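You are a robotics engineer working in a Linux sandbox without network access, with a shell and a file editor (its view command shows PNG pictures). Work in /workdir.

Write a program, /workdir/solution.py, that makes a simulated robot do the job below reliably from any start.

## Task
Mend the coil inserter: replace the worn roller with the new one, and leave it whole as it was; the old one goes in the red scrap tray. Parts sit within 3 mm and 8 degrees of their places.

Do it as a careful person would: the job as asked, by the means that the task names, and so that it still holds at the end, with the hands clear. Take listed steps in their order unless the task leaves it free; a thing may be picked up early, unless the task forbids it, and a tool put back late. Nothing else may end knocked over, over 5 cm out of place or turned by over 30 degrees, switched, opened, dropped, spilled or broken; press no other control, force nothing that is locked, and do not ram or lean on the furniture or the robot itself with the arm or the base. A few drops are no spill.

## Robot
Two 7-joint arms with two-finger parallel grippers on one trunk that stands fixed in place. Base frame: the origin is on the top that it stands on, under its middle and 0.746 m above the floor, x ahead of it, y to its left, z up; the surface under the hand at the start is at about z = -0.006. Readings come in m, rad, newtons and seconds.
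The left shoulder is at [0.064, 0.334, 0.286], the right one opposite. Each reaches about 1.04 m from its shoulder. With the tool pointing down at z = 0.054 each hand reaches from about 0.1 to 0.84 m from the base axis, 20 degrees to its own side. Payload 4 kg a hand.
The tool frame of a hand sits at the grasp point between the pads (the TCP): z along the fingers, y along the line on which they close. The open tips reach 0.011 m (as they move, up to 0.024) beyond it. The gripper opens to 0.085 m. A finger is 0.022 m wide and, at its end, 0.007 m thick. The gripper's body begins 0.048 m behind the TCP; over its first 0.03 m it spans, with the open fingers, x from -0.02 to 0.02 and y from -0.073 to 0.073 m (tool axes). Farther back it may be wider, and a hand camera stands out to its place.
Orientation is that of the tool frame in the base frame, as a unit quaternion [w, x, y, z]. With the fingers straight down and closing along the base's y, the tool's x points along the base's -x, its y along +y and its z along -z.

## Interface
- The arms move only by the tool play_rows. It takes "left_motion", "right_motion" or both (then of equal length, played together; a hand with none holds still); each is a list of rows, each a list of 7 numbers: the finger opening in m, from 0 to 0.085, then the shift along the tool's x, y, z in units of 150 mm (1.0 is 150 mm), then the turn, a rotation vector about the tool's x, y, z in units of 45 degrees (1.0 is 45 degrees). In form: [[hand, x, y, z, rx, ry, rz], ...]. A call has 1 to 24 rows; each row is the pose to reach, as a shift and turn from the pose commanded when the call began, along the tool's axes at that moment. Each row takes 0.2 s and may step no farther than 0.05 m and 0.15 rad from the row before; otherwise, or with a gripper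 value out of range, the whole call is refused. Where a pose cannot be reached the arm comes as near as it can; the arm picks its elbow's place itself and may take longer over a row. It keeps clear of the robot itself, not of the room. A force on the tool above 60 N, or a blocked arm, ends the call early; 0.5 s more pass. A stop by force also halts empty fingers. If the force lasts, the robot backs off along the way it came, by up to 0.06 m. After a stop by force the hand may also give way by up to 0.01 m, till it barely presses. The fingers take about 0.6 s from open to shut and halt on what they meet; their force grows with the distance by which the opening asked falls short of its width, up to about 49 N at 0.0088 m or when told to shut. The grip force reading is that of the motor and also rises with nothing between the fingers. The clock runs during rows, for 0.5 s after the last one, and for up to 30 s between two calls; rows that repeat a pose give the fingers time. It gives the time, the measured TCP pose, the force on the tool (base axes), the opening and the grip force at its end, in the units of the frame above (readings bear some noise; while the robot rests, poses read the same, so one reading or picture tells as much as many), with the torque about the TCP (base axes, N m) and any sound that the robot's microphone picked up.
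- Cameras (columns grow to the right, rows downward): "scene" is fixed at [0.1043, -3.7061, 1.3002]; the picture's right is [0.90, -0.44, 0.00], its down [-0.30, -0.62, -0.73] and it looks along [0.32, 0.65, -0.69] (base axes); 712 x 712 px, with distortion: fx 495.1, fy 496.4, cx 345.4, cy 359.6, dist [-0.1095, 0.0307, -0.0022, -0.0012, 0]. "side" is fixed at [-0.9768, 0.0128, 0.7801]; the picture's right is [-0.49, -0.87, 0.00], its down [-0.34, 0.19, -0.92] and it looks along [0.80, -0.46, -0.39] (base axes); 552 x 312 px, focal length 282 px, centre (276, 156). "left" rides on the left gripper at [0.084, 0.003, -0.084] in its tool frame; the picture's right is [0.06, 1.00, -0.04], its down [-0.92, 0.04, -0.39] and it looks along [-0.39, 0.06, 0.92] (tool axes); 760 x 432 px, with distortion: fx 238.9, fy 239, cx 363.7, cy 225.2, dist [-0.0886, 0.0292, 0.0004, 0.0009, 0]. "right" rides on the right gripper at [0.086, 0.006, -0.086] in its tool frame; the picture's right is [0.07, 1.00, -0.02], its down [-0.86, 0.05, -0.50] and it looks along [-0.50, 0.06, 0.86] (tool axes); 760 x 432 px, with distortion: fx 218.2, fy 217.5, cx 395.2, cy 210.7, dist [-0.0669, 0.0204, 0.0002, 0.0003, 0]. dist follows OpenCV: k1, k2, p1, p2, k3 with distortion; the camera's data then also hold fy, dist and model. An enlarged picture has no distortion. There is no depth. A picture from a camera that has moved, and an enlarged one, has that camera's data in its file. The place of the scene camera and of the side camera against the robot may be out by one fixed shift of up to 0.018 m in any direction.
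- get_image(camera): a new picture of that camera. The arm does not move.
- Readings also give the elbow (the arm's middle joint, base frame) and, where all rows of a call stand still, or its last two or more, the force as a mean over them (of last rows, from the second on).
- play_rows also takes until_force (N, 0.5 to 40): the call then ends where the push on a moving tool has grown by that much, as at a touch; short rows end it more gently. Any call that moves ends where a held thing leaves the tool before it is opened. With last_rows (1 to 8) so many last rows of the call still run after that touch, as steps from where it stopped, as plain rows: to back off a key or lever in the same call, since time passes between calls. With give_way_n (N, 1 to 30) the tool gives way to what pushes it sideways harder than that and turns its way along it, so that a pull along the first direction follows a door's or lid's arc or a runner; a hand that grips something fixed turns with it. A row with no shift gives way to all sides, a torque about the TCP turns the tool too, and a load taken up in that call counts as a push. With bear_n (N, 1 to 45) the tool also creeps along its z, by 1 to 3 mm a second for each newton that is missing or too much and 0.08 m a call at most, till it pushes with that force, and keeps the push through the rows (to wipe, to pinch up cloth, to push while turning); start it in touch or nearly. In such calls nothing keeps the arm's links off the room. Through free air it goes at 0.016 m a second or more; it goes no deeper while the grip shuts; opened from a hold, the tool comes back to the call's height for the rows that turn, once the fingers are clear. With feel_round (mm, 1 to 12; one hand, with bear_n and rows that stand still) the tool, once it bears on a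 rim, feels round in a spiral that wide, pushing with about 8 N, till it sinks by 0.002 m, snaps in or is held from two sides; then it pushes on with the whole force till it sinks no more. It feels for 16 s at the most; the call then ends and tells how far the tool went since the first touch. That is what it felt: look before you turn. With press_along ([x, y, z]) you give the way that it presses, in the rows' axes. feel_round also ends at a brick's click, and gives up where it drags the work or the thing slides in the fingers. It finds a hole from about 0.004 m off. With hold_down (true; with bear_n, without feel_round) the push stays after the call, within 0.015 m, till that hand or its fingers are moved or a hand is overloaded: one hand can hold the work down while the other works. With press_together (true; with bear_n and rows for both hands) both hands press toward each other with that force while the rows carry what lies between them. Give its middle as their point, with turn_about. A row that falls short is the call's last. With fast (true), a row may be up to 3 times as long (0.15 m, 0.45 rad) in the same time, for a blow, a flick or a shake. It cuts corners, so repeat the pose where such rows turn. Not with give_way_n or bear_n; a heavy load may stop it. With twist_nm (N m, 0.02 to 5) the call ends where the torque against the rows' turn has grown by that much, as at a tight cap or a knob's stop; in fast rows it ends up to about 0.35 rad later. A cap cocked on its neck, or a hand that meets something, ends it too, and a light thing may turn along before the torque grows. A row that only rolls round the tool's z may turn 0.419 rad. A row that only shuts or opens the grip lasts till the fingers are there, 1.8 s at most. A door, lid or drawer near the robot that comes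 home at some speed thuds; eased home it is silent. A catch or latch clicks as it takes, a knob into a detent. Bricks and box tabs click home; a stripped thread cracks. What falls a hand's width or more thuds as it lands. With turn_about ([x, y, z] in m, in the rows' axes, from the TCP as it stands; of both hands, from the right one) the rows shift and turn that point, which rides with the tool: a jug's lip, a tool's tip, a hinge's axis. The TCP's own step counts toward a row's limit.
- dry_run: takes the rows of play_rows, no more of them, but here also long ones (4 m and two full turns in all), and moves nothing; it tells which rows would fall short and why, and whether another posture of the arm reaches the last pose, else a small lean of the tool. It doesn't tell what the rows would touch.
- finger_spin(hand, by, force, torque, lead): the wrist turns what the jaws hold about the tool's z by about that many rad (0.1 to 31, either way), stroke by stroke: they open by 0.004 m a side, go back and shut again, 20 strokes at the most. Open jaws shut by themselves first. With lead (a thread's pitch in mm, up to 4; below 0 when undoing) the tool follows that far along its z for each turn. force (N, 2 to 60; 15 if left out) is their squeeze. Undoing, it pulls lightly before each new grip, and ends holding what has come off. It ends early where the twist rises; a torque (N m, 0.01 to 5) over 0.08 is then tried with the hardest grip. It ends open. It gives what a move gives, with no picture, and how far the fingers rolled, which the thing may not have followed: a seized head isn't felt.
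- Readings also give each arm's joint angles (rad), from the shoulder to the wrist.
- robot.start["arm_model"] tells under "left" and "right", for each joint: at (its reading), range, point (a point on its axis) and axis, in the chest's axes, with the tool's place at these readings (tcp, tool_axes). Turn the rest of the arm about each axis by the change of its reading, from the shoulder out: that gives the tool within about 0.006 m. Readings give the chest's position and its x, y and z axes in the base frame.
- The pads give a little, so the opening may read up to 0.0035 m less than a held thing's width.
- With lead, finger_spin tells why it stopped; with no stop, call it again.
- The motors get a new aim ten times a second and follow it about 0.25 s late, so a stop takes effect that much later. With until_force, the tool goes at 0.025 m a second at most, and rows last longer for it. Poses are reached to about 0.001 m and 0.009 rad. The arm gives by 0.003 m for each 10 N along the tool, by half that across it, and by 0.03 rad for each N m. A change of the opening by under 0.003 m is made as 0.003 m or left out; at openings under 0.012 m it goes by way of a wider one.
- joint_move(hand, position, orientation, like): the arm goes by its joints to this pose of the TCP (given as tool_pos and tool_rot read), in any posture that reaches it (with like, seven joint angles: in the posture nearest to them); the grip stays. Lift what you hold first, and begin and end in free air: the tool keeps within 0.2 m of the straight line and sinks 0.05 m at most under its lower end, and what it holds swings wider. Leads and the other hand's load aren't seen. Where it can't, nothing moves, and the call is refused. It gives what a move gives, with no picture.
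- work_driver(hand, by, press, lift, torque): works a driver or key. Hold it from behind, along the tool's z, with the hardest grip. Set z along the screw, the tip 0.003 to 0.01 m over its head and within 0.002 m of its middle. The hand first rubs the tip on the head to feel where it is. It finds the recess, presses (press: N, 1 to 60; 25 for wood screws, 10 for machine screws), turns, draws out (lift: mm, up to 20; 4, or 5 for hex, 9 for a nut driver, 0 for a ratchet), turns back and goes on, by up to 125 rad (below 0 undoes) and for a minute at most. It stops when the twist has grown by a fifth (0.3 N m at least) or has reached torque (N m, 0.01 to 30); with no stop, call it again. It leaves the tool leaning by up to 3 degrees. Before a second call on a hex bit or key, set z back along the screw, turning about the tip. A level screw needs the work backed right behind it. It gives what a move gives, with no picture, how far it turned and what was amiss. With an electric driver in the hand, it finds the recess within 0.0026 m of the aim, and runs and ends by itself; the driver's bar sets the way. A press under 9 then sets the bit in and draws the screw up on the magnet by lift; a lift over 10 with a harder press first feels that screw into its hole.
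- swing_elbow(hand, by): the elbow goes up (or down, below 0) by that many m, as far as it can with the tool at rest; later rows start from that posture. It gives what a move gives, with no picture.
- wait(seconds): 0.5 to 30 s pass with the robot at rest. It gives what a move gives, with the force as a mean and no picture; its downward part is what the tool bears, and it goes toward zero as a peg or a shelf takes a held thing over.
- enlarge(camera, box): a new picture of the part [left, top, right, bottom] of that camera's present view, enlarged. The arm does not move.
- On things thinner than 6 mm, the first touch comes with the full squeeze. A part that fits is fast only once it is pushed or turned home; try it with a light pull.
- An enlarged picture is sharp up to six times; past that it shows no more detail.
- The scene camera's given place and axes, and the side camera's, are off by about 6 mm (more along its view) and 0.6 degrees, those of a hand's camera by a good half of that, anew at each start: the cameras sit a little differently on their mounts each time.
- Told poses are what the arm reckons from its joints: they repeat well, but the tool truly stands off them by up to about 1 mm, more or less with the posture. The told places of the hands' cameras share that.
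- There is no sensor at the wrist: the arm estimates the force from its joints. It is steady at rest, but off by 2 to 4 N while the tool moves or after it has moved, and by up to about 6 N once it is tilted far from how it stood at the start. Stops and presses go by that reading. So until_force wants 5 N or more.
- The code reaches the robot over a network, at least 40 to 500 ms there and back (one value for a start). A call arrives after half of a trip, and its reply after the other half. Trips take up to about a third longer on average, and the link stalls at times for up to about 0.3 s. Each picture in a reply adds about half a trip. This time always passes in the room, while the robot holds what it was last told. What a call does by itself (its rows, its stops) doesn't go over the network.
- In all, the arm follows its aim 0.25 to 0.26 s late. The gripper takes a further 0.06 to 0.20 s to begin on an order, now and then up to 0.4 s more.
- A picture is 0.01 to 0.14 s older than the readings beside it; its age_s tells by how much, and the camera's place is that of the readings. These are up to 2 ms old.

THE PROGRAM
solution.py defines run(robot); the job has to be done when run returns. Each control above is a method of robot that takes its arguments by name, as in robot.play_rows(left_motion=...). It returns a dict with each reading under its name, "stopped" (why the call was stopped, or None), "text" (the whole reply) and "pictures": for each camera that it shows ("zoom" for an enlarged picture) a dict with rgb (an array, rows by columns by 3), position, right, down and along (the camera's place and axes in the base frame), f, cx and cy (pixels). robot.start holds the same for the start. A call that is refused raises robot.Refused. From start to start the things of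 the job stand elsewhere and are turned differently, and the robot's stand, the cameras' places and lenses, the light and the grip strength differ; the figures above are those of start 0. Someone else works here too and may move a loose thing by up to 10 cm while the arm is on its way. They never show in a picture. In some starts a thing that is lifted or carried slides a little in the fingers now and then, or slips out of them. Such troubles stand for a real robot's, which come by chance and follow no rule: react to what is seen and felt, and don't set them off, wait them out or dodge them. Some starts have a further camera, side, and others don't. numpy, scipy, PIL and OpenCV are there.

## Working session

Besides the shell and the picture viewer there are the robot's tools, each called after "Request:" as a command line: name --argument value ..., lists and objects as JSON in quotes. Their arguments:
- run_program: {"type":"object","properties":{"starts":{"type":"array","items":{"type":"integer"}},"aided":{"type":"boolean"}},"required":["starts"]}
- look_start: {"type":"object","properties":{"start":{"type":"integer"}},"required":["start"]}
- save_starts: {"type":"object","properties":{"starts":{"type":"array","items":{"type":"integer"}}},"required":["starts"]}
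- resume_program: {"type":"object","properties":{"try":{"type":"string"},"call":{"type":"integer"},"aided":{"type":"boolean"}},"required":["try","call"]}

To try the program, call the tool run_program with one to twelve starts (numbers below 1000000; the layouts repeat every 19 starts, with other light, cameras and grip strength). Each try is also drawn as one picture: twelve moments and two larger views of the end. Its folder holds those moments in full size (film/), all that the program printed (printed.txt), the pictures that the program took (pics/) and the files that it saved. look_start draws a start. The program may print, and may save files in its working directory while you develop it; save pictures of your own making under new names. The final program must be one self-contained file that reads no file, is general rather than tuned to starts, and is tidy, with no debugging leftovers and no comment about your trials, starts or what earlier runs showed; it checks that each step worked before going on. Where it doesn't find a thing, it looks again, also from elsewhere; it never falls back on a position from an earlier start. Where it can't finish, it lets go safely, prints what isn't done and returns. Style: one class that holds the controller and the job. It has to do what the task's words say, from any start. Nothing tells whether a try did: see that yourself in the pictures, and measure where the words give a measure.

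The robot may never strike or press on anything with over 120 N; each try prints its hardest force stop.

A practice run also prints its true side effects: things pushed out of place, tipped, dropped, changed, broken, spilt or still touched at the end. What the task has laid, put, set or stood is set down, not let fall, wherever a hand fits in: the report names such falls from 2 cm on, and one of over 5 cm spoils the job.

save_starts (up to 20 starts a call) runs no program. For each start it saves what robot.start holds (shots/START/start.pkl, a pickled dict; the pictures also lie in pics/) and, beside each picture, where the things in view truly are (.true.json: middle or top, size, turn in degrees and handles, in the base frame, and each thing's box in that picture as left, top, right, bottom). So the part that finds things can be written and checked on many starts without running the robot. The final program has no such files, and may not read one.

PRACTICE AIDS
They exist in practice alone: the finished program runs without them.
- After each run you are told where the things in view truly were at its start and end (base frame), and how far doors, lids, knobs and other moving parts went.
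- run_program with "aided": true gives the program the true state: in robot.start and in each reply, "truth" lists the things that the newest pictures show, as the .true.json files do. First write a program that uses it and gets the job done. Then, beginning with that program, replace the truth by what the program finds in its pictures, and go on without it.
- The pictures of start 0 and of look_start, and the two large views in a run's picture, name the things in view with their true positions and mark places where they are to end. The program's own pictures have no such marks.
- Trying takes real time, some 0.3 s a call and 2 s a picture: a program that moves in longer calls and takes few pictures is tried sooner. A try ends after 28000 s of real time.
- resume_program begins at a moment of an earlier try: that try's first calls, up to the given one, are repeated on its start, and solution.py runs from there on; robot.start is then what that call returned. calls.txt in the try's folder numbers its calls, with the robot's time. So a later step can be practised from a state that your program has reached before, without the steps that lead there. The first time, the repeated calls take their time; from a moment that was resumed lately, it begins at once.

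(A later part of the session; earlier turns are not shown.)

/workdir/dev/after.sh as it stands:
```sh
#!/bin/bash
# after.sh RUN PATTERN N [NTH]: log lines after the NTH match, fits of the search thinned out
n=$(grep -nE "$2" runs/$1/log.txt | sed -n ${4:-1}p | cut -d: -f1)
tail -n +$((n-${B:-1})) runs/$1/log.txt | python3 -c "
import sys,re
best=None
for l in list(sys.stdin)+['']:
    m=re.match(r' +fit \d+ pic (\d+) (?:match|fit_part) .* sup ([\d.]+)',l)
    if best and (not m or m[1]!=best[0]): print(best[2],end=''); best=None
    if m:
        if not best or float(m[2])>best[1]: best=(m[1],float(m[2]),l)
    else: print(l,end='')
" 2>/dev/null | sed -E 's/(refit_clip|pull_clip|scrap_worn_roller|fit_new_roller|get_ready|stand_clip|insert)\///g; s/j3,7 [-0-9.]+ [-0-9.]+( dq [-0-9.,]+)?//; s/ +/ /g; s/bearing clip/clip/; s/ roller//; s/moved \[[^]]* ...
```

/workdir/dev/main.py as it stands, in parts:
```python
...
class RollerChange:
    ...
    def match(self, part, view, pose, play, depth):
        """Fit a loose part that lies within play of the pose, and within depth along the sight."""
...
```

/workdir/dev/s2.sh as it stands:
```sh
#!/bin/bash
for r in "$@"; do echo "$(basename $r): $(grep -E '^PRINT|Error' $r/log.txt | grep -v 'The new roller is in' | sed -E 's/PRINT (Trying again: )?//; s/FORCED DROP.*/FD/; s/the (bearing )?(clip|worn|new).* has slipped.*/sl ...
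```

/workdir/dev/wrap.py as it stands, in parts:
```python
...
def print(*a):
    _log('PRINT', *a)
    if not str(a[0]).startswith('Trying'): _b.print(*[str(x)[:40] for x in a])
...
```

Request:
run_program --starts '[19,28,29,30,31,34]' --aided true

```text
start 19: the program ran to its end; ended at 341 s after 207 calls; force stops 0; side effects: none; picture: runs/017_start19/film.png
truly, at the start (base frame, m): new roller middle [0.176, -0.231, 0.011], turned 147.0 degrees; bearing clip middle [0.248, -0.077, 0.074], turned -57.0 degrees; bearing clip middle [0.335, -0.21, 0.074], turned -57.0 degrees; worn roller middle [0.291, -0.143, 0.055], turned -57.0 degrees; scrap tray top [0.365, -0.34, -0.002], turned -49.0 degrees; roller leaflet middle [0.437, 0.075, 0.119], turned -61.0 degrees; red scrap tray middle [0.365, -0.34, 0.007], turned -49.0 degrees; banded greyboard pack middle [0.752, -0.453, 0.021], turned -67.0 degrees; window handle middle [0.566, 0.186, 0.73], turned to 0.0 degrees (shut 0.0, open 90.0); banded greyboard pack middle [0.751, -0.45, 0.003], turned -64.0 degrees
truly, at the end (base frame, m): new roller middle [0.291, -0.143, 0.055], turned 123.0 degrees; bearing clip middle [0.115, -0.244, 0.001], turned 15.0 degrees; bearing clip middle [0.301, -0.286, 0.007], turned -57.0 degrees; worn roller middle [0.368, -0.343, 0.014], turned -139.0 degrees; scrap tray top [0.365, -0.34, -0.002], turned -49.0 degrees; disc binding leaflet middle [0.214, 0.452, 0.119], turned -57.0 degrees; roller leaflet middle [0.437, 0.075, 0.119], turned -61.0 degrees; green binding disc middle [0.106, 0.184, 0.012], turned 33.0 degrees; red binding disc middle [0.075, 0.163, 0.012], turned 33.0 degrees; blue binding disc middle [0.044, 0.143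, 0.012], turned 33.0 degrees
truly, parts that move: window handle turns from 0 (shut) to 90 (open) degrees: 0 at the start, 0 to 0 on the way, 0 at the end
Stopped: it went wrong too often. Not do refit the first clip; refit the second c

start 28: the program ran to its end; ended at 219 s after 113 calls; force stops 0; side effects: none; picture: runs/017_start28/film.png
truly, at the start (base frame, m): new roller middle [0.287, 0.124, 0.02], turned 14.0 degrees; bearing clip middle [0.341, 0.029, 0.082], turned -76.0 degrees; bearing clip middle [0.381, -0.137, 0.082], turned -76.0 degrees; worn roller middle [0.361, -0.054, 0.062], turned -76.0 degrees; scrap tray top [0.331, -0.251, -0.001], turned 96.0 degrees; roller leaflet middle [0.602, 0.029, 0.121], turned -77.0 degrees; red scrap tray middle [0.331, -0.251, 0.009], turned 96.0 degrees; green binding disc middle [0.302, 0.317, 0.016], turned 14.0 degrees; red binding disc middle [0.262, 0.307, 0.016], turned 14.0 degrees; blue binding disc middle [0.223, 0.298, 0.016], turned 14.0 degrees; banded greyboard pack middle [0.692, -0.481, 0.022], turned -77.0 degrees; banded greyboard pack middle [0.691, -0.477, 0.005], turned -73.0 degrees
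truly, at the end (base frame, m): new roller middle [0.287, 0.124, 0.02], turned 14.0 degrees; bearing clip middle [0.254, 0.021, 0.01], turned -76.0 degrees; bearing clip middle [0.386, -0.192, 0.004], turned -131.0 degrees; worn roller middle [0.361, -0.054, 0.062], turned -76.0 degrees; scrap tray top [0.331, -0.265, -0.001], turned 91.0 degrees; punched pocket notebook middle [0.164, 0.624, 0.049], turned 14.0 degrees; yellow binding disc middle [0.184, 0.288, 0.016], turned 14.0 degrees; blue binding disc middle [0.223, 0.298, 0.016], turned 14.0 degrees; red binding disc middle [0.262, 0.307, 0.016], turned 14.0 degrees
Stopped: the bearing clip is out of reac pull the second clip; lay the worn rolle

start 29: the program ran to its end; ended at 360 s after 222 calls; force stops 0; side effects: none; picture: runs/017_start29/film.png
truly, at the start (base frame, m): new roller middle [0.151, 0.045, 0.017], turned 40.0 degrees; bearing clip middle [0.245, -0.019, 0.076], turned -50.0 degrees; bearing clip middle [0.348, -0.143, 0.076], turned -50.0 degrees; worn roller middle [0.297, -0.081, 0.057], turned -50.0 degrees; scrap tray top [0.373, -0.256, -0.002], turned -70.0 degrees; roller leaflet middle [0.435, 0.111, 0.129], turned -51.0 degrees; red scrap tray middle [0.373, -0.256, 0.008], turned -70.0 degrees; banded greyboard pack middle [0.747, -0.255, 0.019], turned -51.0 degrees; banded greyboard pack middle [0.744, -0.252, 0.002], turned -48.0 degrees
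truly, at the end (base frame, m): new roller middle [0.297, -0.08, 0.057], turned -50.0 degrees; bearing clip middle [0.245, -0.019, 0.076], turned -50.0 degrees; bearing clip middle [0.348, -0.143, 0.076], turned -51.0 degrees; worn roller middle [0.373, -0.257, 0.015], turned 20.0 degrees; scrap tray top [0.373, -0.256, -0.002], turned -70.0 degrees; roller leaflet middle [0.435, 0.111, 0.129], turned -51.0 degrees; disc binding leaflet middle [0.152, 0.502, 0.129], turned -50.0 degrees; green binding disc middle [0.079, 0.225, 0.014], turned 40.0 degrees; red binding disc middle [0.048, 0.2, 0.014], turned 40.0 degrees; blue binding disc middle [0.018, 0.174, 0.014], turned 40.0 degrees; window handle middle [0.532, 0.278, 0.731], turned to 0.0 degrees (shut 0.0, open 90.0)
truly, parts that move: window handle turns from 0 (shut) to 90 (open) degrees: 0 at the start, 0 to 0 on the way, 0 at the end
The new roller is in, both clips are hom

start 30: the program ran to its end; ended at 652 s after 365 calls; force stops 1, the hardest at 60 N; side effects: none; picture: runs/017_start30/film.png
truly, at the start (base frame, m): new roller middle [0.206, 0.227, 0.012], turned 17.0 degrees; bearing clip middle [0.293, 0.05, 0.076], turned -77.0 degrees; bearing clip middle [0.33, -0.106, 0.076], turned -77.0 degrees; worn roller middle [0.311, -0.028, 0.057], turned -77.0 degrees; scrap tray top [0.365, -0.227, -0.001], turned -95.0 degrees; roller leaflet middle [0.567, 0.032, 0.13], turned -77.0 degrees; red scrap tray middle [0.365, -0.227, 0.009], turned -95.0 degrees; banded greyboard pack middle [0.648, -0.445, 0.021], turned -57.0 degrees; banded greyboard pack middle [0.646, -0.442, 0.004], turned -53.0 degrees; green binding disc middle [0.25, 0.343, 0.013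], turned 13.0 degrees; red binding disc middle [0.214, 0.334, 0.013], turned 13.0 degrees
truly, at the end (base frame, m): new roller middle [0.312, -0.029, 0.057], turned 103.0 degrees; bearing clip middle [0.293, 0.05, 0.076], turned -77.0 degrees; bearing clip middle [0.33, -0.106, 0.076], turned 104.0 degrees; worn roller middle [0.367, -0.231, 0.015], turned -5.0 degrees; scrap tray top [0.367, -0.228, -0.001], turned -95.0 degrees; punched pocket notebook middle [0.12, 0.651, 0.044], turned 13.0 degrees; disc binding leaflet middle [0.444, 0.557, 0.13], turned -77.0 degrees; blue binding disc middle [0.177, 0.325, 0.013], turned 13.0 degrees; red binding disc middle [0.214, 0.334, 0.013], turned 13.0 degrees; green binding disc middle [0.25, 0.343, 0.013], turned 13.0 degrees
The new roller is in, both clips are hom

start 31: the program ran to its end; ended at 448 s after 226 calls; force stops 0; side effects: none; picture: runs/017_start31/film.png
truly, at the start (base frame, m): new roller middle [0.345, 0.143, 0.017], turned 163.0 degrees; bearing clip middle [0.339, -0.058, 0.082], turned -89.0 degrees; bearing clip middle [0.342, -0.22, 0.082], turned -89.0 degrees; worn roller middle [0.34, -0.139, 0.063], turned -89.0 degrees; scrap tray top [0.328, -0.379, 0.004], turned -96.0 degrees; roller leaflet middle [0.588, -0.062, 0.136], turned -90.0 degrees; red scrap tray middle [0.328, -0.379, 0.014], turned -96.0 degrees; green binding disc middle [0.359, 0.237, 0.019], turned 1.0 degrees; banded greyboard pack middle [0.58, -0.633, 0.025], turned -67.0 degrees; banded greyboard pack middle [0.578, -0.629, 0.008], turned -64.0 degrees; red binding disc middle [0.321, 0.236, 0.019], turned 1.0 degrees; disc binding leaflet middle [0.593, 0.406, 0.136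], turned -89.0 degrees
truly, at the end (base frame, m): new roller middle [0.345, 0.143, 0.017], turned 163.0 degrees; bearing clip middle [0.229, -0.061, 0.013], turned -88.0 degrees; bearing clip middle [0.291, -0.147, 0.012], turned 108.0 degrees; worn roller middle [0.34, -0.139, 0.063], turned -89.0 degrees; scrap tray top [0.328, -0.379, 0.004], turned -96.0 degrees; punched pocket notebook middle [0.297, 0.566, 0.049], turned 1.0 degrees; red scrap tray middle [0.328, -0.379, 0.014], turned -96.0 degrees
Stopped: it went wrong too often. Not do pull the second clip; lay the worn rolle

start 34: the program ran to its end; ended at 423 s after 224 calls; force stops 0; side effects: none; picture: runs/017_start34/film.png
truly, at the start (base frame, m): new roller middle [0.231, -0.288, 0.014], turned -71.0 degrees; bearing clip middle [0.315, -0.164, 0.083], turned -87.0 degrees; bearing clip middle [0.325, -0.336, 0.083], turned -87.0 degrees; worn roller middle [0.32, -0.25, 0.063], turned -87.0 degrees; scrap tray top [0.268, -0.452, 0.0], turned -88.0 degrees; red scrap tray middle [0.268, -0.452, 0.01], turned -88.0 degrees; roller leaflet middle [0.546, -0.291, 0.121], turned -85.0 degrees; green binding disc middle [0.333, 0.126, 0.017], turned 3.0 degrees; banded greyboard pack middle [0.571, -0.725, 0.021], turned -99.0 degrees; red binding disc middle [0.29, 0.124, 0.017], turned 3.0 degrees; banded greyboard pack middle [0.572, -0.721, 0.004], turned -95.0 degrees; window handle middle [0.724, -0.102, 0.732], turned to 0.0 degrees (shut 0.0, open 90.0)
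truly, at the end (base frame, m): new roller middle [0.227, -0.226, 0.014], turned -73.0 degrees; bearing clip middle [0.15, -0.176, 0.01], turned 48.0 degrees; bearing clip middle [0.349, -0.179, 0.05], turned -3.0 degrees; worn roller middle [0.32, -0.25, 0.063], turned -87.0 degrees; scrap tray top [0.268, -0.452, 0.0], turned -88.0 degrees; punched pocket notebook middle [0.25, 0.452, 0.052], turned 3.0 degrees; red scrap tray middle [0.268, -0.452, 0.01], turned -88.0 degrees
truly, parts that move: window handle turns from 0 (shut) to 90 (open) degrees: 0 at the start, 0 to 0 on the way, 0 at the end
Stopped: the bearing clip is nowhere to  pull the second clip; lay the worn rolle
```

```bash
cd /workdir; dev/s2.sh runs/017*; grep -E "force" runs/017_start30/log.txt | head -2 | cut -c1-250; B=1 W=125 dev/after.sh 017_start28 FORCED 22 1 | grep -v "^ fit" 
```

```text
017_start19:  FD; slip-clip; something is in the way of the bearing clip; FD; slip-clip; the arm fell short of its goal x7; Stopped: it went wrong too often. Not done: refit;
017_start28:  FD; slip-clip; the fingers had no room at the bearing clip; FD; slip-clip; something is in the way of the bearing clip; Stopped: the bearing clip is out of reach. Not don;
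017_start29:  FD; slip-clip; FD; slip-clip; FD; slip-clip;
017_start30:  FD; slip-clip; FD; slip-clip; FD; slip-clip; the fingers missed the bearing clip; something is in the way of the bearing clip; the arm fell short of its goal; slip-new; stopped in row 1 (left hand): the force on the too; the clip doesn't snap in x2;
017_start31:  FD; slip-clip; the fingers missed the bearing clip x2; something is in the way of the bearing clip; FD; slip-clip; the arm fell short of its goal x5; Stopped: it went wrong too often. Not done: pull t; row 1 steps farther than a row can; nothing moved;
017_start34:  FD; slip-clip; something is in the way of the bearing clip; the arm fell short of its goal; FD; slip-clip; Stopped: the bearing clip is nowhere to be seen. N;
300 561s refit_clip/press_home/rise  l [0.3309, -0.1139, 0.0961] [104   0   0] F [-1  4  3] w 0.0336 g47 j3,7 -0.1 0.3 dq -0.0,-0.0,-0.1,0.0,0.1,-0.0,-0.0 {'stopped': 'stopped in row 1 (left hand): the force on the tool passed its limit at 60 N (the 
PRINT Trying again: stopped in row 1 (left hand): the force on the tool passed its limit at 60 N (the readings are from after the stop); the commanded pose is now the measured one
56 101s carry l [0.3609, -0.1397, 0.1349] [104 0 0] F [-1 -1 0] w 0.06 g0 
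PRINT FORCED DROP clip 0 7
57 103s carry l [0.3609, -0.1397, 0.1348] [104 0 0] F [-1 -1 0] w 0.0 g33 
PRINT Trying again: the clip has slipped out of the fingers
58 104s back_off/rise l [0.3608, -0.1393, 0.164] [104 0 0] F [-1 0 -1] w 0.0 g33 
59 105s locate/hover/travel l [0.3605, -0.139, 0.2293] [90 0 0] F [0 -1 0] w 0.0853 g0 
 TRUTH clip [0.393, -0.179, 0.004] -73.0 90
66 117s locate/hover/travel l [0.3916, -0.174, 0.2284] [150 0 0] F [-1 0 0] w 0.0853 g0 
68 120s clip_places/free_spots/hover/travel l [0.2539, -0.0799, 0.2284] [150 0 0] F [0 -1 0] w 0.0853 g0 
70 123s take/drag_clear/travel l [0.395, -0.1793, 0.0589] [111 0 -12] F [-2 0 1] w 0.0 g30 
71 127s take/drag_clear/lower l [0.3947, -0.1796, 0.0369] [111 0 -12] F [-2 0 1] w 0.0 g29 {'stopped': 'TOUCH'}
72 129s take/drag_clear l [0.4007, -0.2067, 0.0341] [111 0 -12] F [-1 1 0] w 0.0 g29 
PRINT Trying again: the fingers had no room at the clip
73 132s back_off/rise l [0.4008, -0.2061, 0.1633] [111 0 -12] F [-1 0 0] w 0.0 g29 
74 134s locate/hover/travel l [0.3933, -0.1732, 0.2283] [120 0 0] F [0 0 -1] w 0.0853 g0 
 TRUTH red scrap tray [0.331, -0.264, 0.009] 91.0 0
```

```bash
cd /workdir; B=14 W=150 dev/after.sh 017_start30 'force on the tool' 40 | cut -c1-140; 
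```

```text
 fit 307 pic 79 fit_part clip sup 0.98 vis 1.00 [0.3291 -0.1061 0.1305] 0.0deg ERR [0.1 0.8 -1.1]
288 548s bring_down/travel l [0.3308, -0.1105, 0.1227] [104 0 0] F [2 3 0] w 0.0341 g48 
289 551s bring_down/lower l [0.3309, -0.1108, 0.1031] [104 0 0] F [1 3 0] w 0.0341 g48 {'stopped': 'TOUCH'}
290 552s press_home/rise l [0.3309, -0.1109, 0.103] [104 -1 0] F [-1 5 7] w 0.0341 g48 
291 552s press_home/rise l [0.331, -0.1111, 0.103] [104 -1 0] F [-2 7 13] w 0.0341 g48 
292 554s press_home/rise l [0.3311, -0.1113, 0.1029] [104 0 0] F [-2 8 21] w 0.0336 g48 
293 554s press_home/rise l [0.3311, -0.1115, 0.1029] [104 0 0] F [-3 10 26] w 0.0336 g48 
294 555s press_home/rise l [0.3313, -0.1113, 0.1022] [104 0 0] F [-4 11 30] w 0.0336 g48 
295 556s press_home/rise l [0.3312, -0.112, 0.1008] [104 0 0] F [-5 12 33] w 0.0336 g48 
296 557s press_home/rise l [0.3315, -0.1121, 0.1] [104 0 0] F [-5 12 36] w 0.0336 g48 
297 558s press_home/rise l [0.3316, -0.1125, 0.0986] [104 0 0] F [-5 12 39] w 0.0336 g47 
298 559s press_home/rise l [0.3314, -0.1127, 0.0974] [104 0 0] F [-5 13 42] w 0.0336 g48 
299 560s press_home/rise l [0.3315, -0.113, 0.0967] [104 0 0] F [-6 12 44] w 0.0336 g48 
300 561s press_home/rise l [0.3309, -0.1139, 0.0961] [104 0 0] F [-1 4 3] w 0.0336 g47 {'stopped': 'stopped in row 1 (left hand): the force 
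PRINT Trying again: stopped in row 1 (left hand): the force on the tool passed its limit at 60 N (the readings are from after the stop); the
301 563s back_off/rise l [0.3312, -0.1138, 0.1286] [103 0 0] F [1 1 0] w 0.0336 g48 
302 564s carry/travel l [0.3313, -0.1092, 0.1505] [104 0 -1] F [1 1 -1] w 0.0336 g48 
 INHAND clip [-4. -0.7 19.5] 104.0 1
 fit 309 pic 80 sight_machine machine sup 0.87 vis 0.46 [0.3108 -0.0288 0.0568] 0.0deg ERR [-0.2 -0.8 -0.2]
 INHAND clip [-4. -0.7 19.5] 104.0 1
 fit 311 pic 81 fit_part clip sup 0.99 vis 1.00 [0.3303 -0.1045 0.136 ] 0.7deg ERR [-0.7 0.6 -0.6]
305 567s bring_down/travel l [0.3315, -0.1105, 0.1123] [104 0 1] F [1 2 1] w 0.0336 g48 
306 569s bring_down/lower l [0.3306, -0.11, 0.0964] [104 0 1] F [-1 3 1] w 0.0336 g48 {'stopped': 'TOUCH'}
307 570s press_home/rise l [0.3306, -0.1102, 0.0963] [104 0 1] F [-3 6 9] w 0.0336 g47 
308 571s press_home/rise l [0.3306, -0.1102, 0.0963] [104 0 1] F [-6 8 16] w 0.0336 g48 
309 572s press_home/rise l [0.3305, -0.1103, 0.0962] [104 0 1] F [-7 10 23] w 0.0336 g48 
310 573s press_home/rise l [0.3305, -0.1103, 0.0962] [104 0 1] F [-8 12 29] w 0.0336 g47 
311 574s press_home/rise l [0.3305, -0.1104, 0.0961] [104 0 1] F [-9 14 34] w 0.0336 g48 
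312 575s press_home/rise l [0.3304, -0.1104, 0.0961] [104 0 1] F [-10 15 39] w 0.0336 g48 
313 576s press_home/rise l [0.3304, -0.1105, 0.0961] [104 0 1] F [-10 16 43] w 0.0336 g48 
314 576s press_home/rise l [0.3304, -0.1105, 0.096] [104 0 1] F [-11 18 47] w 0.0336 g48 
315 578s press_home/rise l [0.3303, -0.1105, 0.096] [104 0 1] F [-12 19 50] w 0.0336 g47 
316 579s press_home/rise l [0.3306, -0.1103, 0.0963] [104 0 0] F [-4 5 5] w 0.0336 g48 
PRINT Trying again: the clip doesn't snap in
317 581s back_off/rise l [0.3314, -0.1103, 0.1196] [104 0 1] F [1 1 -1] w 0.0336 g48 
318 582s carry/travel l [0.3315, -0.1108, 0.1428] [104 0 1] F [0 2 0] w 0.0336 g48 
 INHAND clip [-4. -0.5 19.8] 104.0 1
 fit 312 pic 82 sight_machine machine sup 0.88 vis 0.40 [0.3107 -0.0289 0.0571] 0.0deg ERR [-0.3 -0.9 0.1]
 INHAND clip [-4. -0.5 19.8] 104.0 1
 fit 313 pic 83 fit_part clip sup 0.99 vis 1.00 [0.3303 -0.1064 0.1284] 0.7deg ERR [-0.7 0.5 -0.3]
```

```bash
cd /workdir; B=0 W=150 dev/after.sh 017_start30 'snap in' 60 2 | cut -c1-140 | grep -vE "release|^ fit.*machine" | tail -32; grep -h -B1 "snap'" runs/01[0-7]*/log.txt | grep -v "snap'" | grep -oE "F \[[^]]*\]" | awk '{print $NF}' | tr -d ']' | sort -n | tr '\n' ' '
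```

```text
 INHAND clip [-3.8 0.1 18.8] 104.0 0
 fit 316 pic 84 fit_part clip sup 0.95 vis 1.00 [0.331 -0.1069 0.1055] 0.0deg ERR [0. 1. -1.1]
335 604s put_back/travel l [0.1771, -0.2143, 0.0666] [15 1 -1] F [1 3 -1] w 0.0336 g48 
336 605s put_back/travel l [0.1773, -0.2142, 0.0671] [15 1 -1] F [1 3 -1] w 0.0336 g48 
337 608s put_back/lower l [0.1777, -0.2134, 0.0272] [15 1 -1] F [1 4 1] w 0.0336 g48 {'stopped': 'TOUCH'}
341 614s take/travel l [0.1832, -0.2121, 0.1124] [15 1 0] F [1 2 1] w 0.0497 g0 
 fit 317 pic 85 fit_part clip sup 1.00 vis 1.00 [0.1818 -0.2123 0.0144] 0.7deg ERR [-0.2 -0.3 0.8]
343 615s take/close_on/travel l [0.1824, -0.2109, 0.0693] [16 0 0] F [1 2 0] w 0.0497 g0 
344 618s take/close_on/lower l [0.1823, -0.2112, 0.035] [16 0 0] F [1 2 0] w 0.0497 g0 
345 620s take/close_on/fingers l [0.1823, -0.2112, 0.0351] [16 0 0] F [1 2 0] w 0.0336 g48 
 INHAND clip [0.4 0.2 27.1] 16.0 0
 fit 318 pic 86 fit_part clip sup 0.96 vis 1.00 [0.1822 -0.2112 0.0132] 1.1deg ERR [0.2 -0.2 -0.5]
347 622s take/rise l [0.1826, -0.2112, 0.0588] [16 0 0] F [2 2 -1] w 0.0336 g48 
348 626s carry/travel l [0.3301, -0.1055, 0.1532] [104 0 -1] F [1 3 1] w 0.0336 g47 
 INHAND clip [1.1 0.5 27.2] 104.0 2
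 INHAND clip [1.1 0.5 27.2] 104.0 2
 fit 321 pic 88 fit_part clip sup 0.98 vis 1.00 [0.3302 -0.105 0.1308] 0.3deg ERR [0.2 1.1 -0.8]
351 628s bring_down/travel l [0.3303, -0.1054, 0.1228] [104 0 -1] F [0 3 1] w 0.0336 g48 
352 632s bring_down/lower l [0.3298, -0.1059, 0.1039] [104 0 -1] F [-3 2 0] w 0.0336 g47 {'stopped': 'TOUCH'}
353 632s press_home/rise l [0.3298, -0.106, 0.1038] [104 0 -1] F [-4 4 7] w 0.0336 g48 
354 633s press_home/rise l [0.3298, -0.1063, 0.1037] [104 0 -1] F [-5 6 14] w 0.0336 g48 
355 634s press_home/rise l [0.3299, -0.1063, 0.1037] [104 0 0] F [-8 8 21] w 0.0336 g48 
356 635s press_home/rise l [0.33, -0.1064, 0.1035] [104 0 0] F [-9 10 27] w 0.0336 g48 
357 636s press_home/rise l [0.3294, -0.1059, 0.102] [104 0 0] F [-10 10 29] w 0.0336 g47 {'heard': 'snap'}
358 638s press_home/rise l [0.3294, -0.106, 0.1019] [104 0 0] F [-5 2 1] w 0.0336 g48 
 TRUTH clip [0.33, -0.106, 0.076] 104.0 0
 fit 323 pic 89 fit_part clip sup 0.80 vis 1.00 [0.3297 -0.1065 0.0811] 0.9deg ERR [-0.3 -0.6 -0.5]
PRINT The new is in, both clips are home and the worn roller is in the tray.
363 648s withdraw/stand_by/travel l [0.1367, 0.5471, 0.37] [160 -1 0] F [1 2 0] w 0.0605 g0 
364 649s withdraw/stand_by/travel l [0.1372, 0.5467, 0.3698] [160 -1 0] F [1 2 0] w 0.0605 g0 
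365 652s withdraw/stand_by/travel swing_elbow l [0.1377, 0.5465, 0.3697] [160 -1 0] F [0 3 1] w 0.0605 g0 
cpu 38.656063353
7 10 10 11 15 16 17 17 18 19 19 20 20 20 20 22 24 24 24 25 25 25 26 27 27 29 30 30 31 31 31 36 
```

```bash
cd /workdir; B=1 W=118 dev/after.sh 017_start31 'FORCED' 75 | grep -vE "release|back_off|hover|/rise|close_on/travel" | head -42; grep -ho "(row [^)]*)" runs/017_start{31,19}/log.txt | cut -c1-80 | head -13
```

```text
68 112s carry l [0.2892, -0.2196, 0.113] [91 0 0] F [2 0 5] w 0.0599 g0 
PRINT FORCED DROP clip 2 7
69 114s carry l [0.2892, -0.2192, 0.1127] [91 0 0] F [1 0 3] w 0.0 g27 
PRINT Trying again: the clip has slipped out of the fingers
 fit 196 pic 32 fit_part clip sup 1.00 vis 1.00 [0.2451 -0.2137 0.0094] 3.8deg 
 fit 219 pic 33 fit_part clip sup 1.00 vis 1.00 [0.2456 -0.215 0.0089] 0.5deg 
78 126s take/travel l [0.2456, -0.2157, 0.1085] [56 0 0] F [-1 0 3] w 0.0501 g0 
 fit 229 pic 35 fit_part clip sup 0.99 vis 1.00 [0.2444 -0.2148 0.0087] 1.0deg 
81 130s take/close_on/lower l [0.2444, -0.2149, 0.0283] [56 0 0] F [2 0 4] w 0.0501 g0 
82 132s take/close_on/fingers l [0.2445, -0.2151, 0.0286] [56 0 0] F [2 0 4] w 0.0339 g38 
 INHAND clip [0.2 0.4 15.6] -124.0 180
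 fit 230 pic 36 fit_part clip sup 0.99 vis 1.00 [0.2453 -0.2142 0.0075] 0.2deg ERR [1.3 0.7 0.2]
85 136s carry/travel l [0.1499, -0.1009, 0.0663] [1 0 0] F [1 1 2] w 0.0339 g38 
86 137s carry/travel swing_elbow l [0.1498, -0.1008, 0.0664] [1 0 0] F [1 2 2] w 0.0339 g38 
 INHAND clip [-0.3 -0.3 15.4] -179.0 180
 fit 232 pic 37 fit_part clip sup 0.99 vis 1.00 [0.1506 -0.1013 0.0455] 0.0deg ERR [0.6 -0.3 0.2]
88 138s bring_down/travel l [0.1498, -0.1005, 0.0559] [1 0 0] F [1 1 3] w 0.0339 g38 
89 142s bring_down/lower l [0.1499, -0.1012, 0.0287] [1 0 0] F [0 0 3] w 0.0339 g38 {'stopped': 'TOUCH'}
 TRUTH clip [0.15, -0.101, 0.013] -179.0 180
 fit 234 pic 38 fit_part clip sup 0.99 vis 1.00 [0.1508 -0.1014 0.0091] 1.1deg ERR [0.7 -0.3 1.8]
96 151s take/travel l [0.1336, -0.1022, 0.1044] [2 1 -48] F [1 -1 4] w 0.0501 g0 
 fit 235 pic 40 fit_part clip sup 0.99 vis 1.00 [0.1501 -0.1017 0.0083] 1.7deg ERR [-0.1 -0.6 0.9]
99 155s take/close_on/lower l [0.1311, -0.1018, 0.025] [1 0 -48] F [0 -1 4] w 0.0501 g0 
100 157s take/close_on/fingers l [0.1311, -0.1017, 0.025] [1 0 -48] F [0 -1 4] w 0.0 g31 
101 158s take/close_on/fingers l [0.1311, -0.1018, 0.025] [1 0 -48] F [0 -1 4] w 0.0504 g0 
PRINT Trying again: the fingers missed the clip
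 fit 243 pic 42 fit_part clip sup 0.99 vis 1.00 [0.1105 -0.0662 0.0087] 2.2deg 
 fit 260 pic 43 fit_part clip sup 0.99 vis 1.00 [0.1089 -0.0628 0.0093] 0.5deg 
115 197s take/travel l [0.1274, -0.0629, 0.1047] [-178 0 -48] F [2 0 3] w 0.0504 g0 
116 198s take/travel swing_elbow l [0.1274, -0.0626, 0.1049] [-178 0 -48] F [2 1 3] w 0.0504 g0 
 fit 270 pic 45 fit_part clip sup 0.99 vis 1.00 [0.1095 -0.0637 0.0081] 1.8deg 
119 202s take/close_on/lower l [0.1295, -0.063, 0.0247] [-178 0 -48] F [2 1 2] w 0.0504 g0 
120 204s take/close_on/fingers l [0.1295, -0.063, 0.0248] [-178 0 -48] F [2 1 2] w 0.0339 g38 
 INHAND clip [-4.9 0.3 23.2] -178.0 180
 fit 271 pic 46 fit_part clip sup 0.00 vis 1.00 [0.1121 -0.0636 0.0091] 0.0deg ERR [3.1 0.4 1.8]
122 205s take/close_on/fingers l [0.1295, -0.0629, 0.0247] [-178 0 -48] F [2 1 2] w 0.0501 g0 
PRINT Trying again: the fingers missed the clip
 TRUTH clip [0.109, -0.064, 0.013] -178.0 180
 fit 273 pic 48 fit_part clip sup 0.99 vis 1.00 [0.1102 -0.0649 0.009 ] 2.6deg ERR [1.2 -0.9 1.7]
 fit 297 pic 49 fit_part clip sup 1.00 vis 1.00 [0.1103 -0.0624 0.0085] 0.3deg ERR [1.3 1.7 1.2]
139 244s take/travel l [0.1109, -0.072, 0.1119] [92 0 -24] F [0 0 2] w 0.0308 g0 
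 fit 307 pic 51 fit_part clip sup 0.99 vis 1.00 [0.1101 -0.0631 0.0079] 1.7deg ERR [1.1 0.7 0.6]
(row 13: joint 3, 7 at its end (1 is at the shoulder)
(row 1: joint 3, 7 at its end (1 is at the shoulder)
(row 13: joint 3, 7 at its end (1 is at the shoulder)
(row 1: joint 3, 7 at its end (1 is at the shoulder)
(row 13: joint 3, 7 at its end (1 is at the shoulder)
(row 13: joint 3, 7 at its end (1 is at the shoulder)
(row 1: joint 3, 7 at its end (1 is at the shoulder)
(row 13: joint 3, 7 at its end (1 is at the shoulder)
(row 1: joint 3, 7 at its end (1 is at the shoulder)
(row 11: joint 4 at its end (1 is at the shoulder)
(row 1: joint 4 at its end (1 is at the shoulder)
(row 8: the arm would meet the other arm; short by 0.007 m and 0.157 rad)
(row 7: the arm would meet the other arm; short by 0.003 m and 0.052 rad)
```

```bash
cd /workdir; python3 - <<'E'
import re,glob
for R in sorted(glob.glob('runs/017*')):
    s=[];last=None
    for l in open(R+'/log.txt'):
        m=re.match(r'(\d+) \d+s (\S+) (\S*) ([lr]) .*dq (\S+)',l)
        if m:
            d=[float(x) for x in m[5].split(',')]; k=max(range(7),key=lambda i:abs(d[i])); b=int(abs(d[k])/.7)
            if b>=2 and (b,m[4])!=last or 'joint_move' in l: s.append('%s%s:%s%s'%(m[1],m[4],m[5],'JM' if 'joint_move' in l else ''))
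            last=(b,m[4])
    print(R,*s[:9],sep='\n  ')
E
python3 dev/ov.py 3 runs/017_start31 p46 runs/017_start34 p75 runs/017_start28 p39
```

```text
runs/017_start19
  24r:-1.6,-0.4,-0.8,-0.0,-0.5,0.3,1.1
runs/017_start28
  3r:-2.0,0.6,-2.3,-0.0,0.3,0.0,-0.4
  11r:-2.9,-0.7,-2.7,0.0,-0.2,0.0,0.2
  15r:-1.2,1.0,-2.3,-0.0,0.6,0.3,-1.1
  18r:-2.7,-0.2,-2.6,0.0,-0.0,0.0,0.1
  21r:-2.9,-1.1,-2.6,0.0,-0.3,0.0,0.3
  23r:-2.6,-0.2,-2.5,-0.0,-0.1,0.0,0.1
  31r:-3.0,-0.9,-2.9,0.0,-0.1,0.0,0.2
  45r:-2.5,-0.3,-2.3,-0.0,-0.1,0.0,0.2
  98l:1.9,-0.5,0.8,0.0,0.5,0.3,-1.1
runs/017_start29
  21r:1.6,-0.4,0.9,0.0,0.4,0.2,-0.8
  37l:-2.3,-1.1,-1.7,-0.0,-0.8,0.3,0.9
  38l:-2.8,-0.8,-2.6,-0.0,-0.3,0.0,0.3
  48l:-0.0,-0.0,-0.0,0.0,-0.0,0.0,0.0JM
  76l:-0.1,0.0,-0.2,0.0,1.5,0.1,-0.1
  110l:0.2,0.0,0.4,0.0,2.0,-0.2,0.2
  112l:0.2,0.0,0.3,0.0,2.1,-0.2,0.1
  157r:-2.1,-0.8,-1.4,-0.0,-0.7,0.3,0.9
  161r:-2.9,-0.9,-2.7,-0.0,-0.3,0.0,0.4
runs/017_start30
  3r:-2.2,0.5,-2.4,-0.0,0.2,0.0,-0.3
  12r:-2.8,-0.9,-2.6,0.0,-0.3,0.0,0.3
  14r:-1.1,1.0,-2.3,-0.0,0.6,0.4,-1.2
  17r:-2.7,-0.1,-2.5,-0.0,-0.0,0.0,0.1
  28r:-3.2,-0.1,-3.1,0.0,-0.0,0.0,0.1
  30r:-2.7,-0.3,-2.6,0.0,-0.1,0.0,0.2
  32r:-2.8,-1.0,-2.6,0.0,-0.3,0.0,0.3
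  46r:-2.6,-0.3,-2.4,-0.0,-0.1,0.0,0.2
  85l:-0.1,0.0,-0.2,0.0,1.6,0.1,-0.1
runs/017_start31
  15r:2.0,-0.6,0.8,0.0,0.6,0.4,-1.2
  96l:-0.2,0.0,-0.4,0.0,1.9,0.2,-0.2
  99l:-0.2,0.0,-0.4,0.0,2.1,0.2,-0.2
  102l:-0.3,0.1,-0.5,0.0,1.8,0.2,-0.2
  104l:0.1,0.0,0.1,-0.0,0.0,-0.0,-0.0JM
  105l:-2.4,-0.9,-1.9,-0.0,-0.5,0.2,0.6
  106l:-3.0,-0.6,-2.8,0.0,-0.1,0.0,0.2
  110l:-2.4,-0.8,-2.0,-0.0,-0.5,0.1,0.6
  111l:-3.0,-0.6,-2.9,0.0,-0.1,0.0,0.2
runs/017_start34
  14r:1.5,-0.3,0.8,0.0,0.4,0.1,-0.7
  51l:1.8,-0.5,0.8,0.0,0.5,0.3,-1.0
  53r:-1.5,-0.3,-0.8,-0.0,-0.4,0.2,0.9
  56r:1.6,-0.3,0.9,0.0,0.4,0.2,-0.7
  65l:1.6,-0.4,0.9,0.0,0.4,0.2,-0.8
  69l:1.6,-0.3,0.8,0.0,0.4,0.2,-0.8
  71r:-1.4,-0.3,-0.8,-0.0,-0.4,0.1,0.8
  74r:1.4,-0.3,0.8,0.0,0.4,0.1,-0.6
  92l:1.7,-0.4,0.8,0.0,0.5,0.2,-0.9Traceback (most recent call last):
  File "/workdir/dev/ov.py", line 19, in <module>
    v=getview(R,views[int(a[1:])]['view']); im=(255*(v.raw/255.)**.7).astype(np.uint8); t=a
                ~~~~~^^^^^^^^^^^^
KeyError: 39
```

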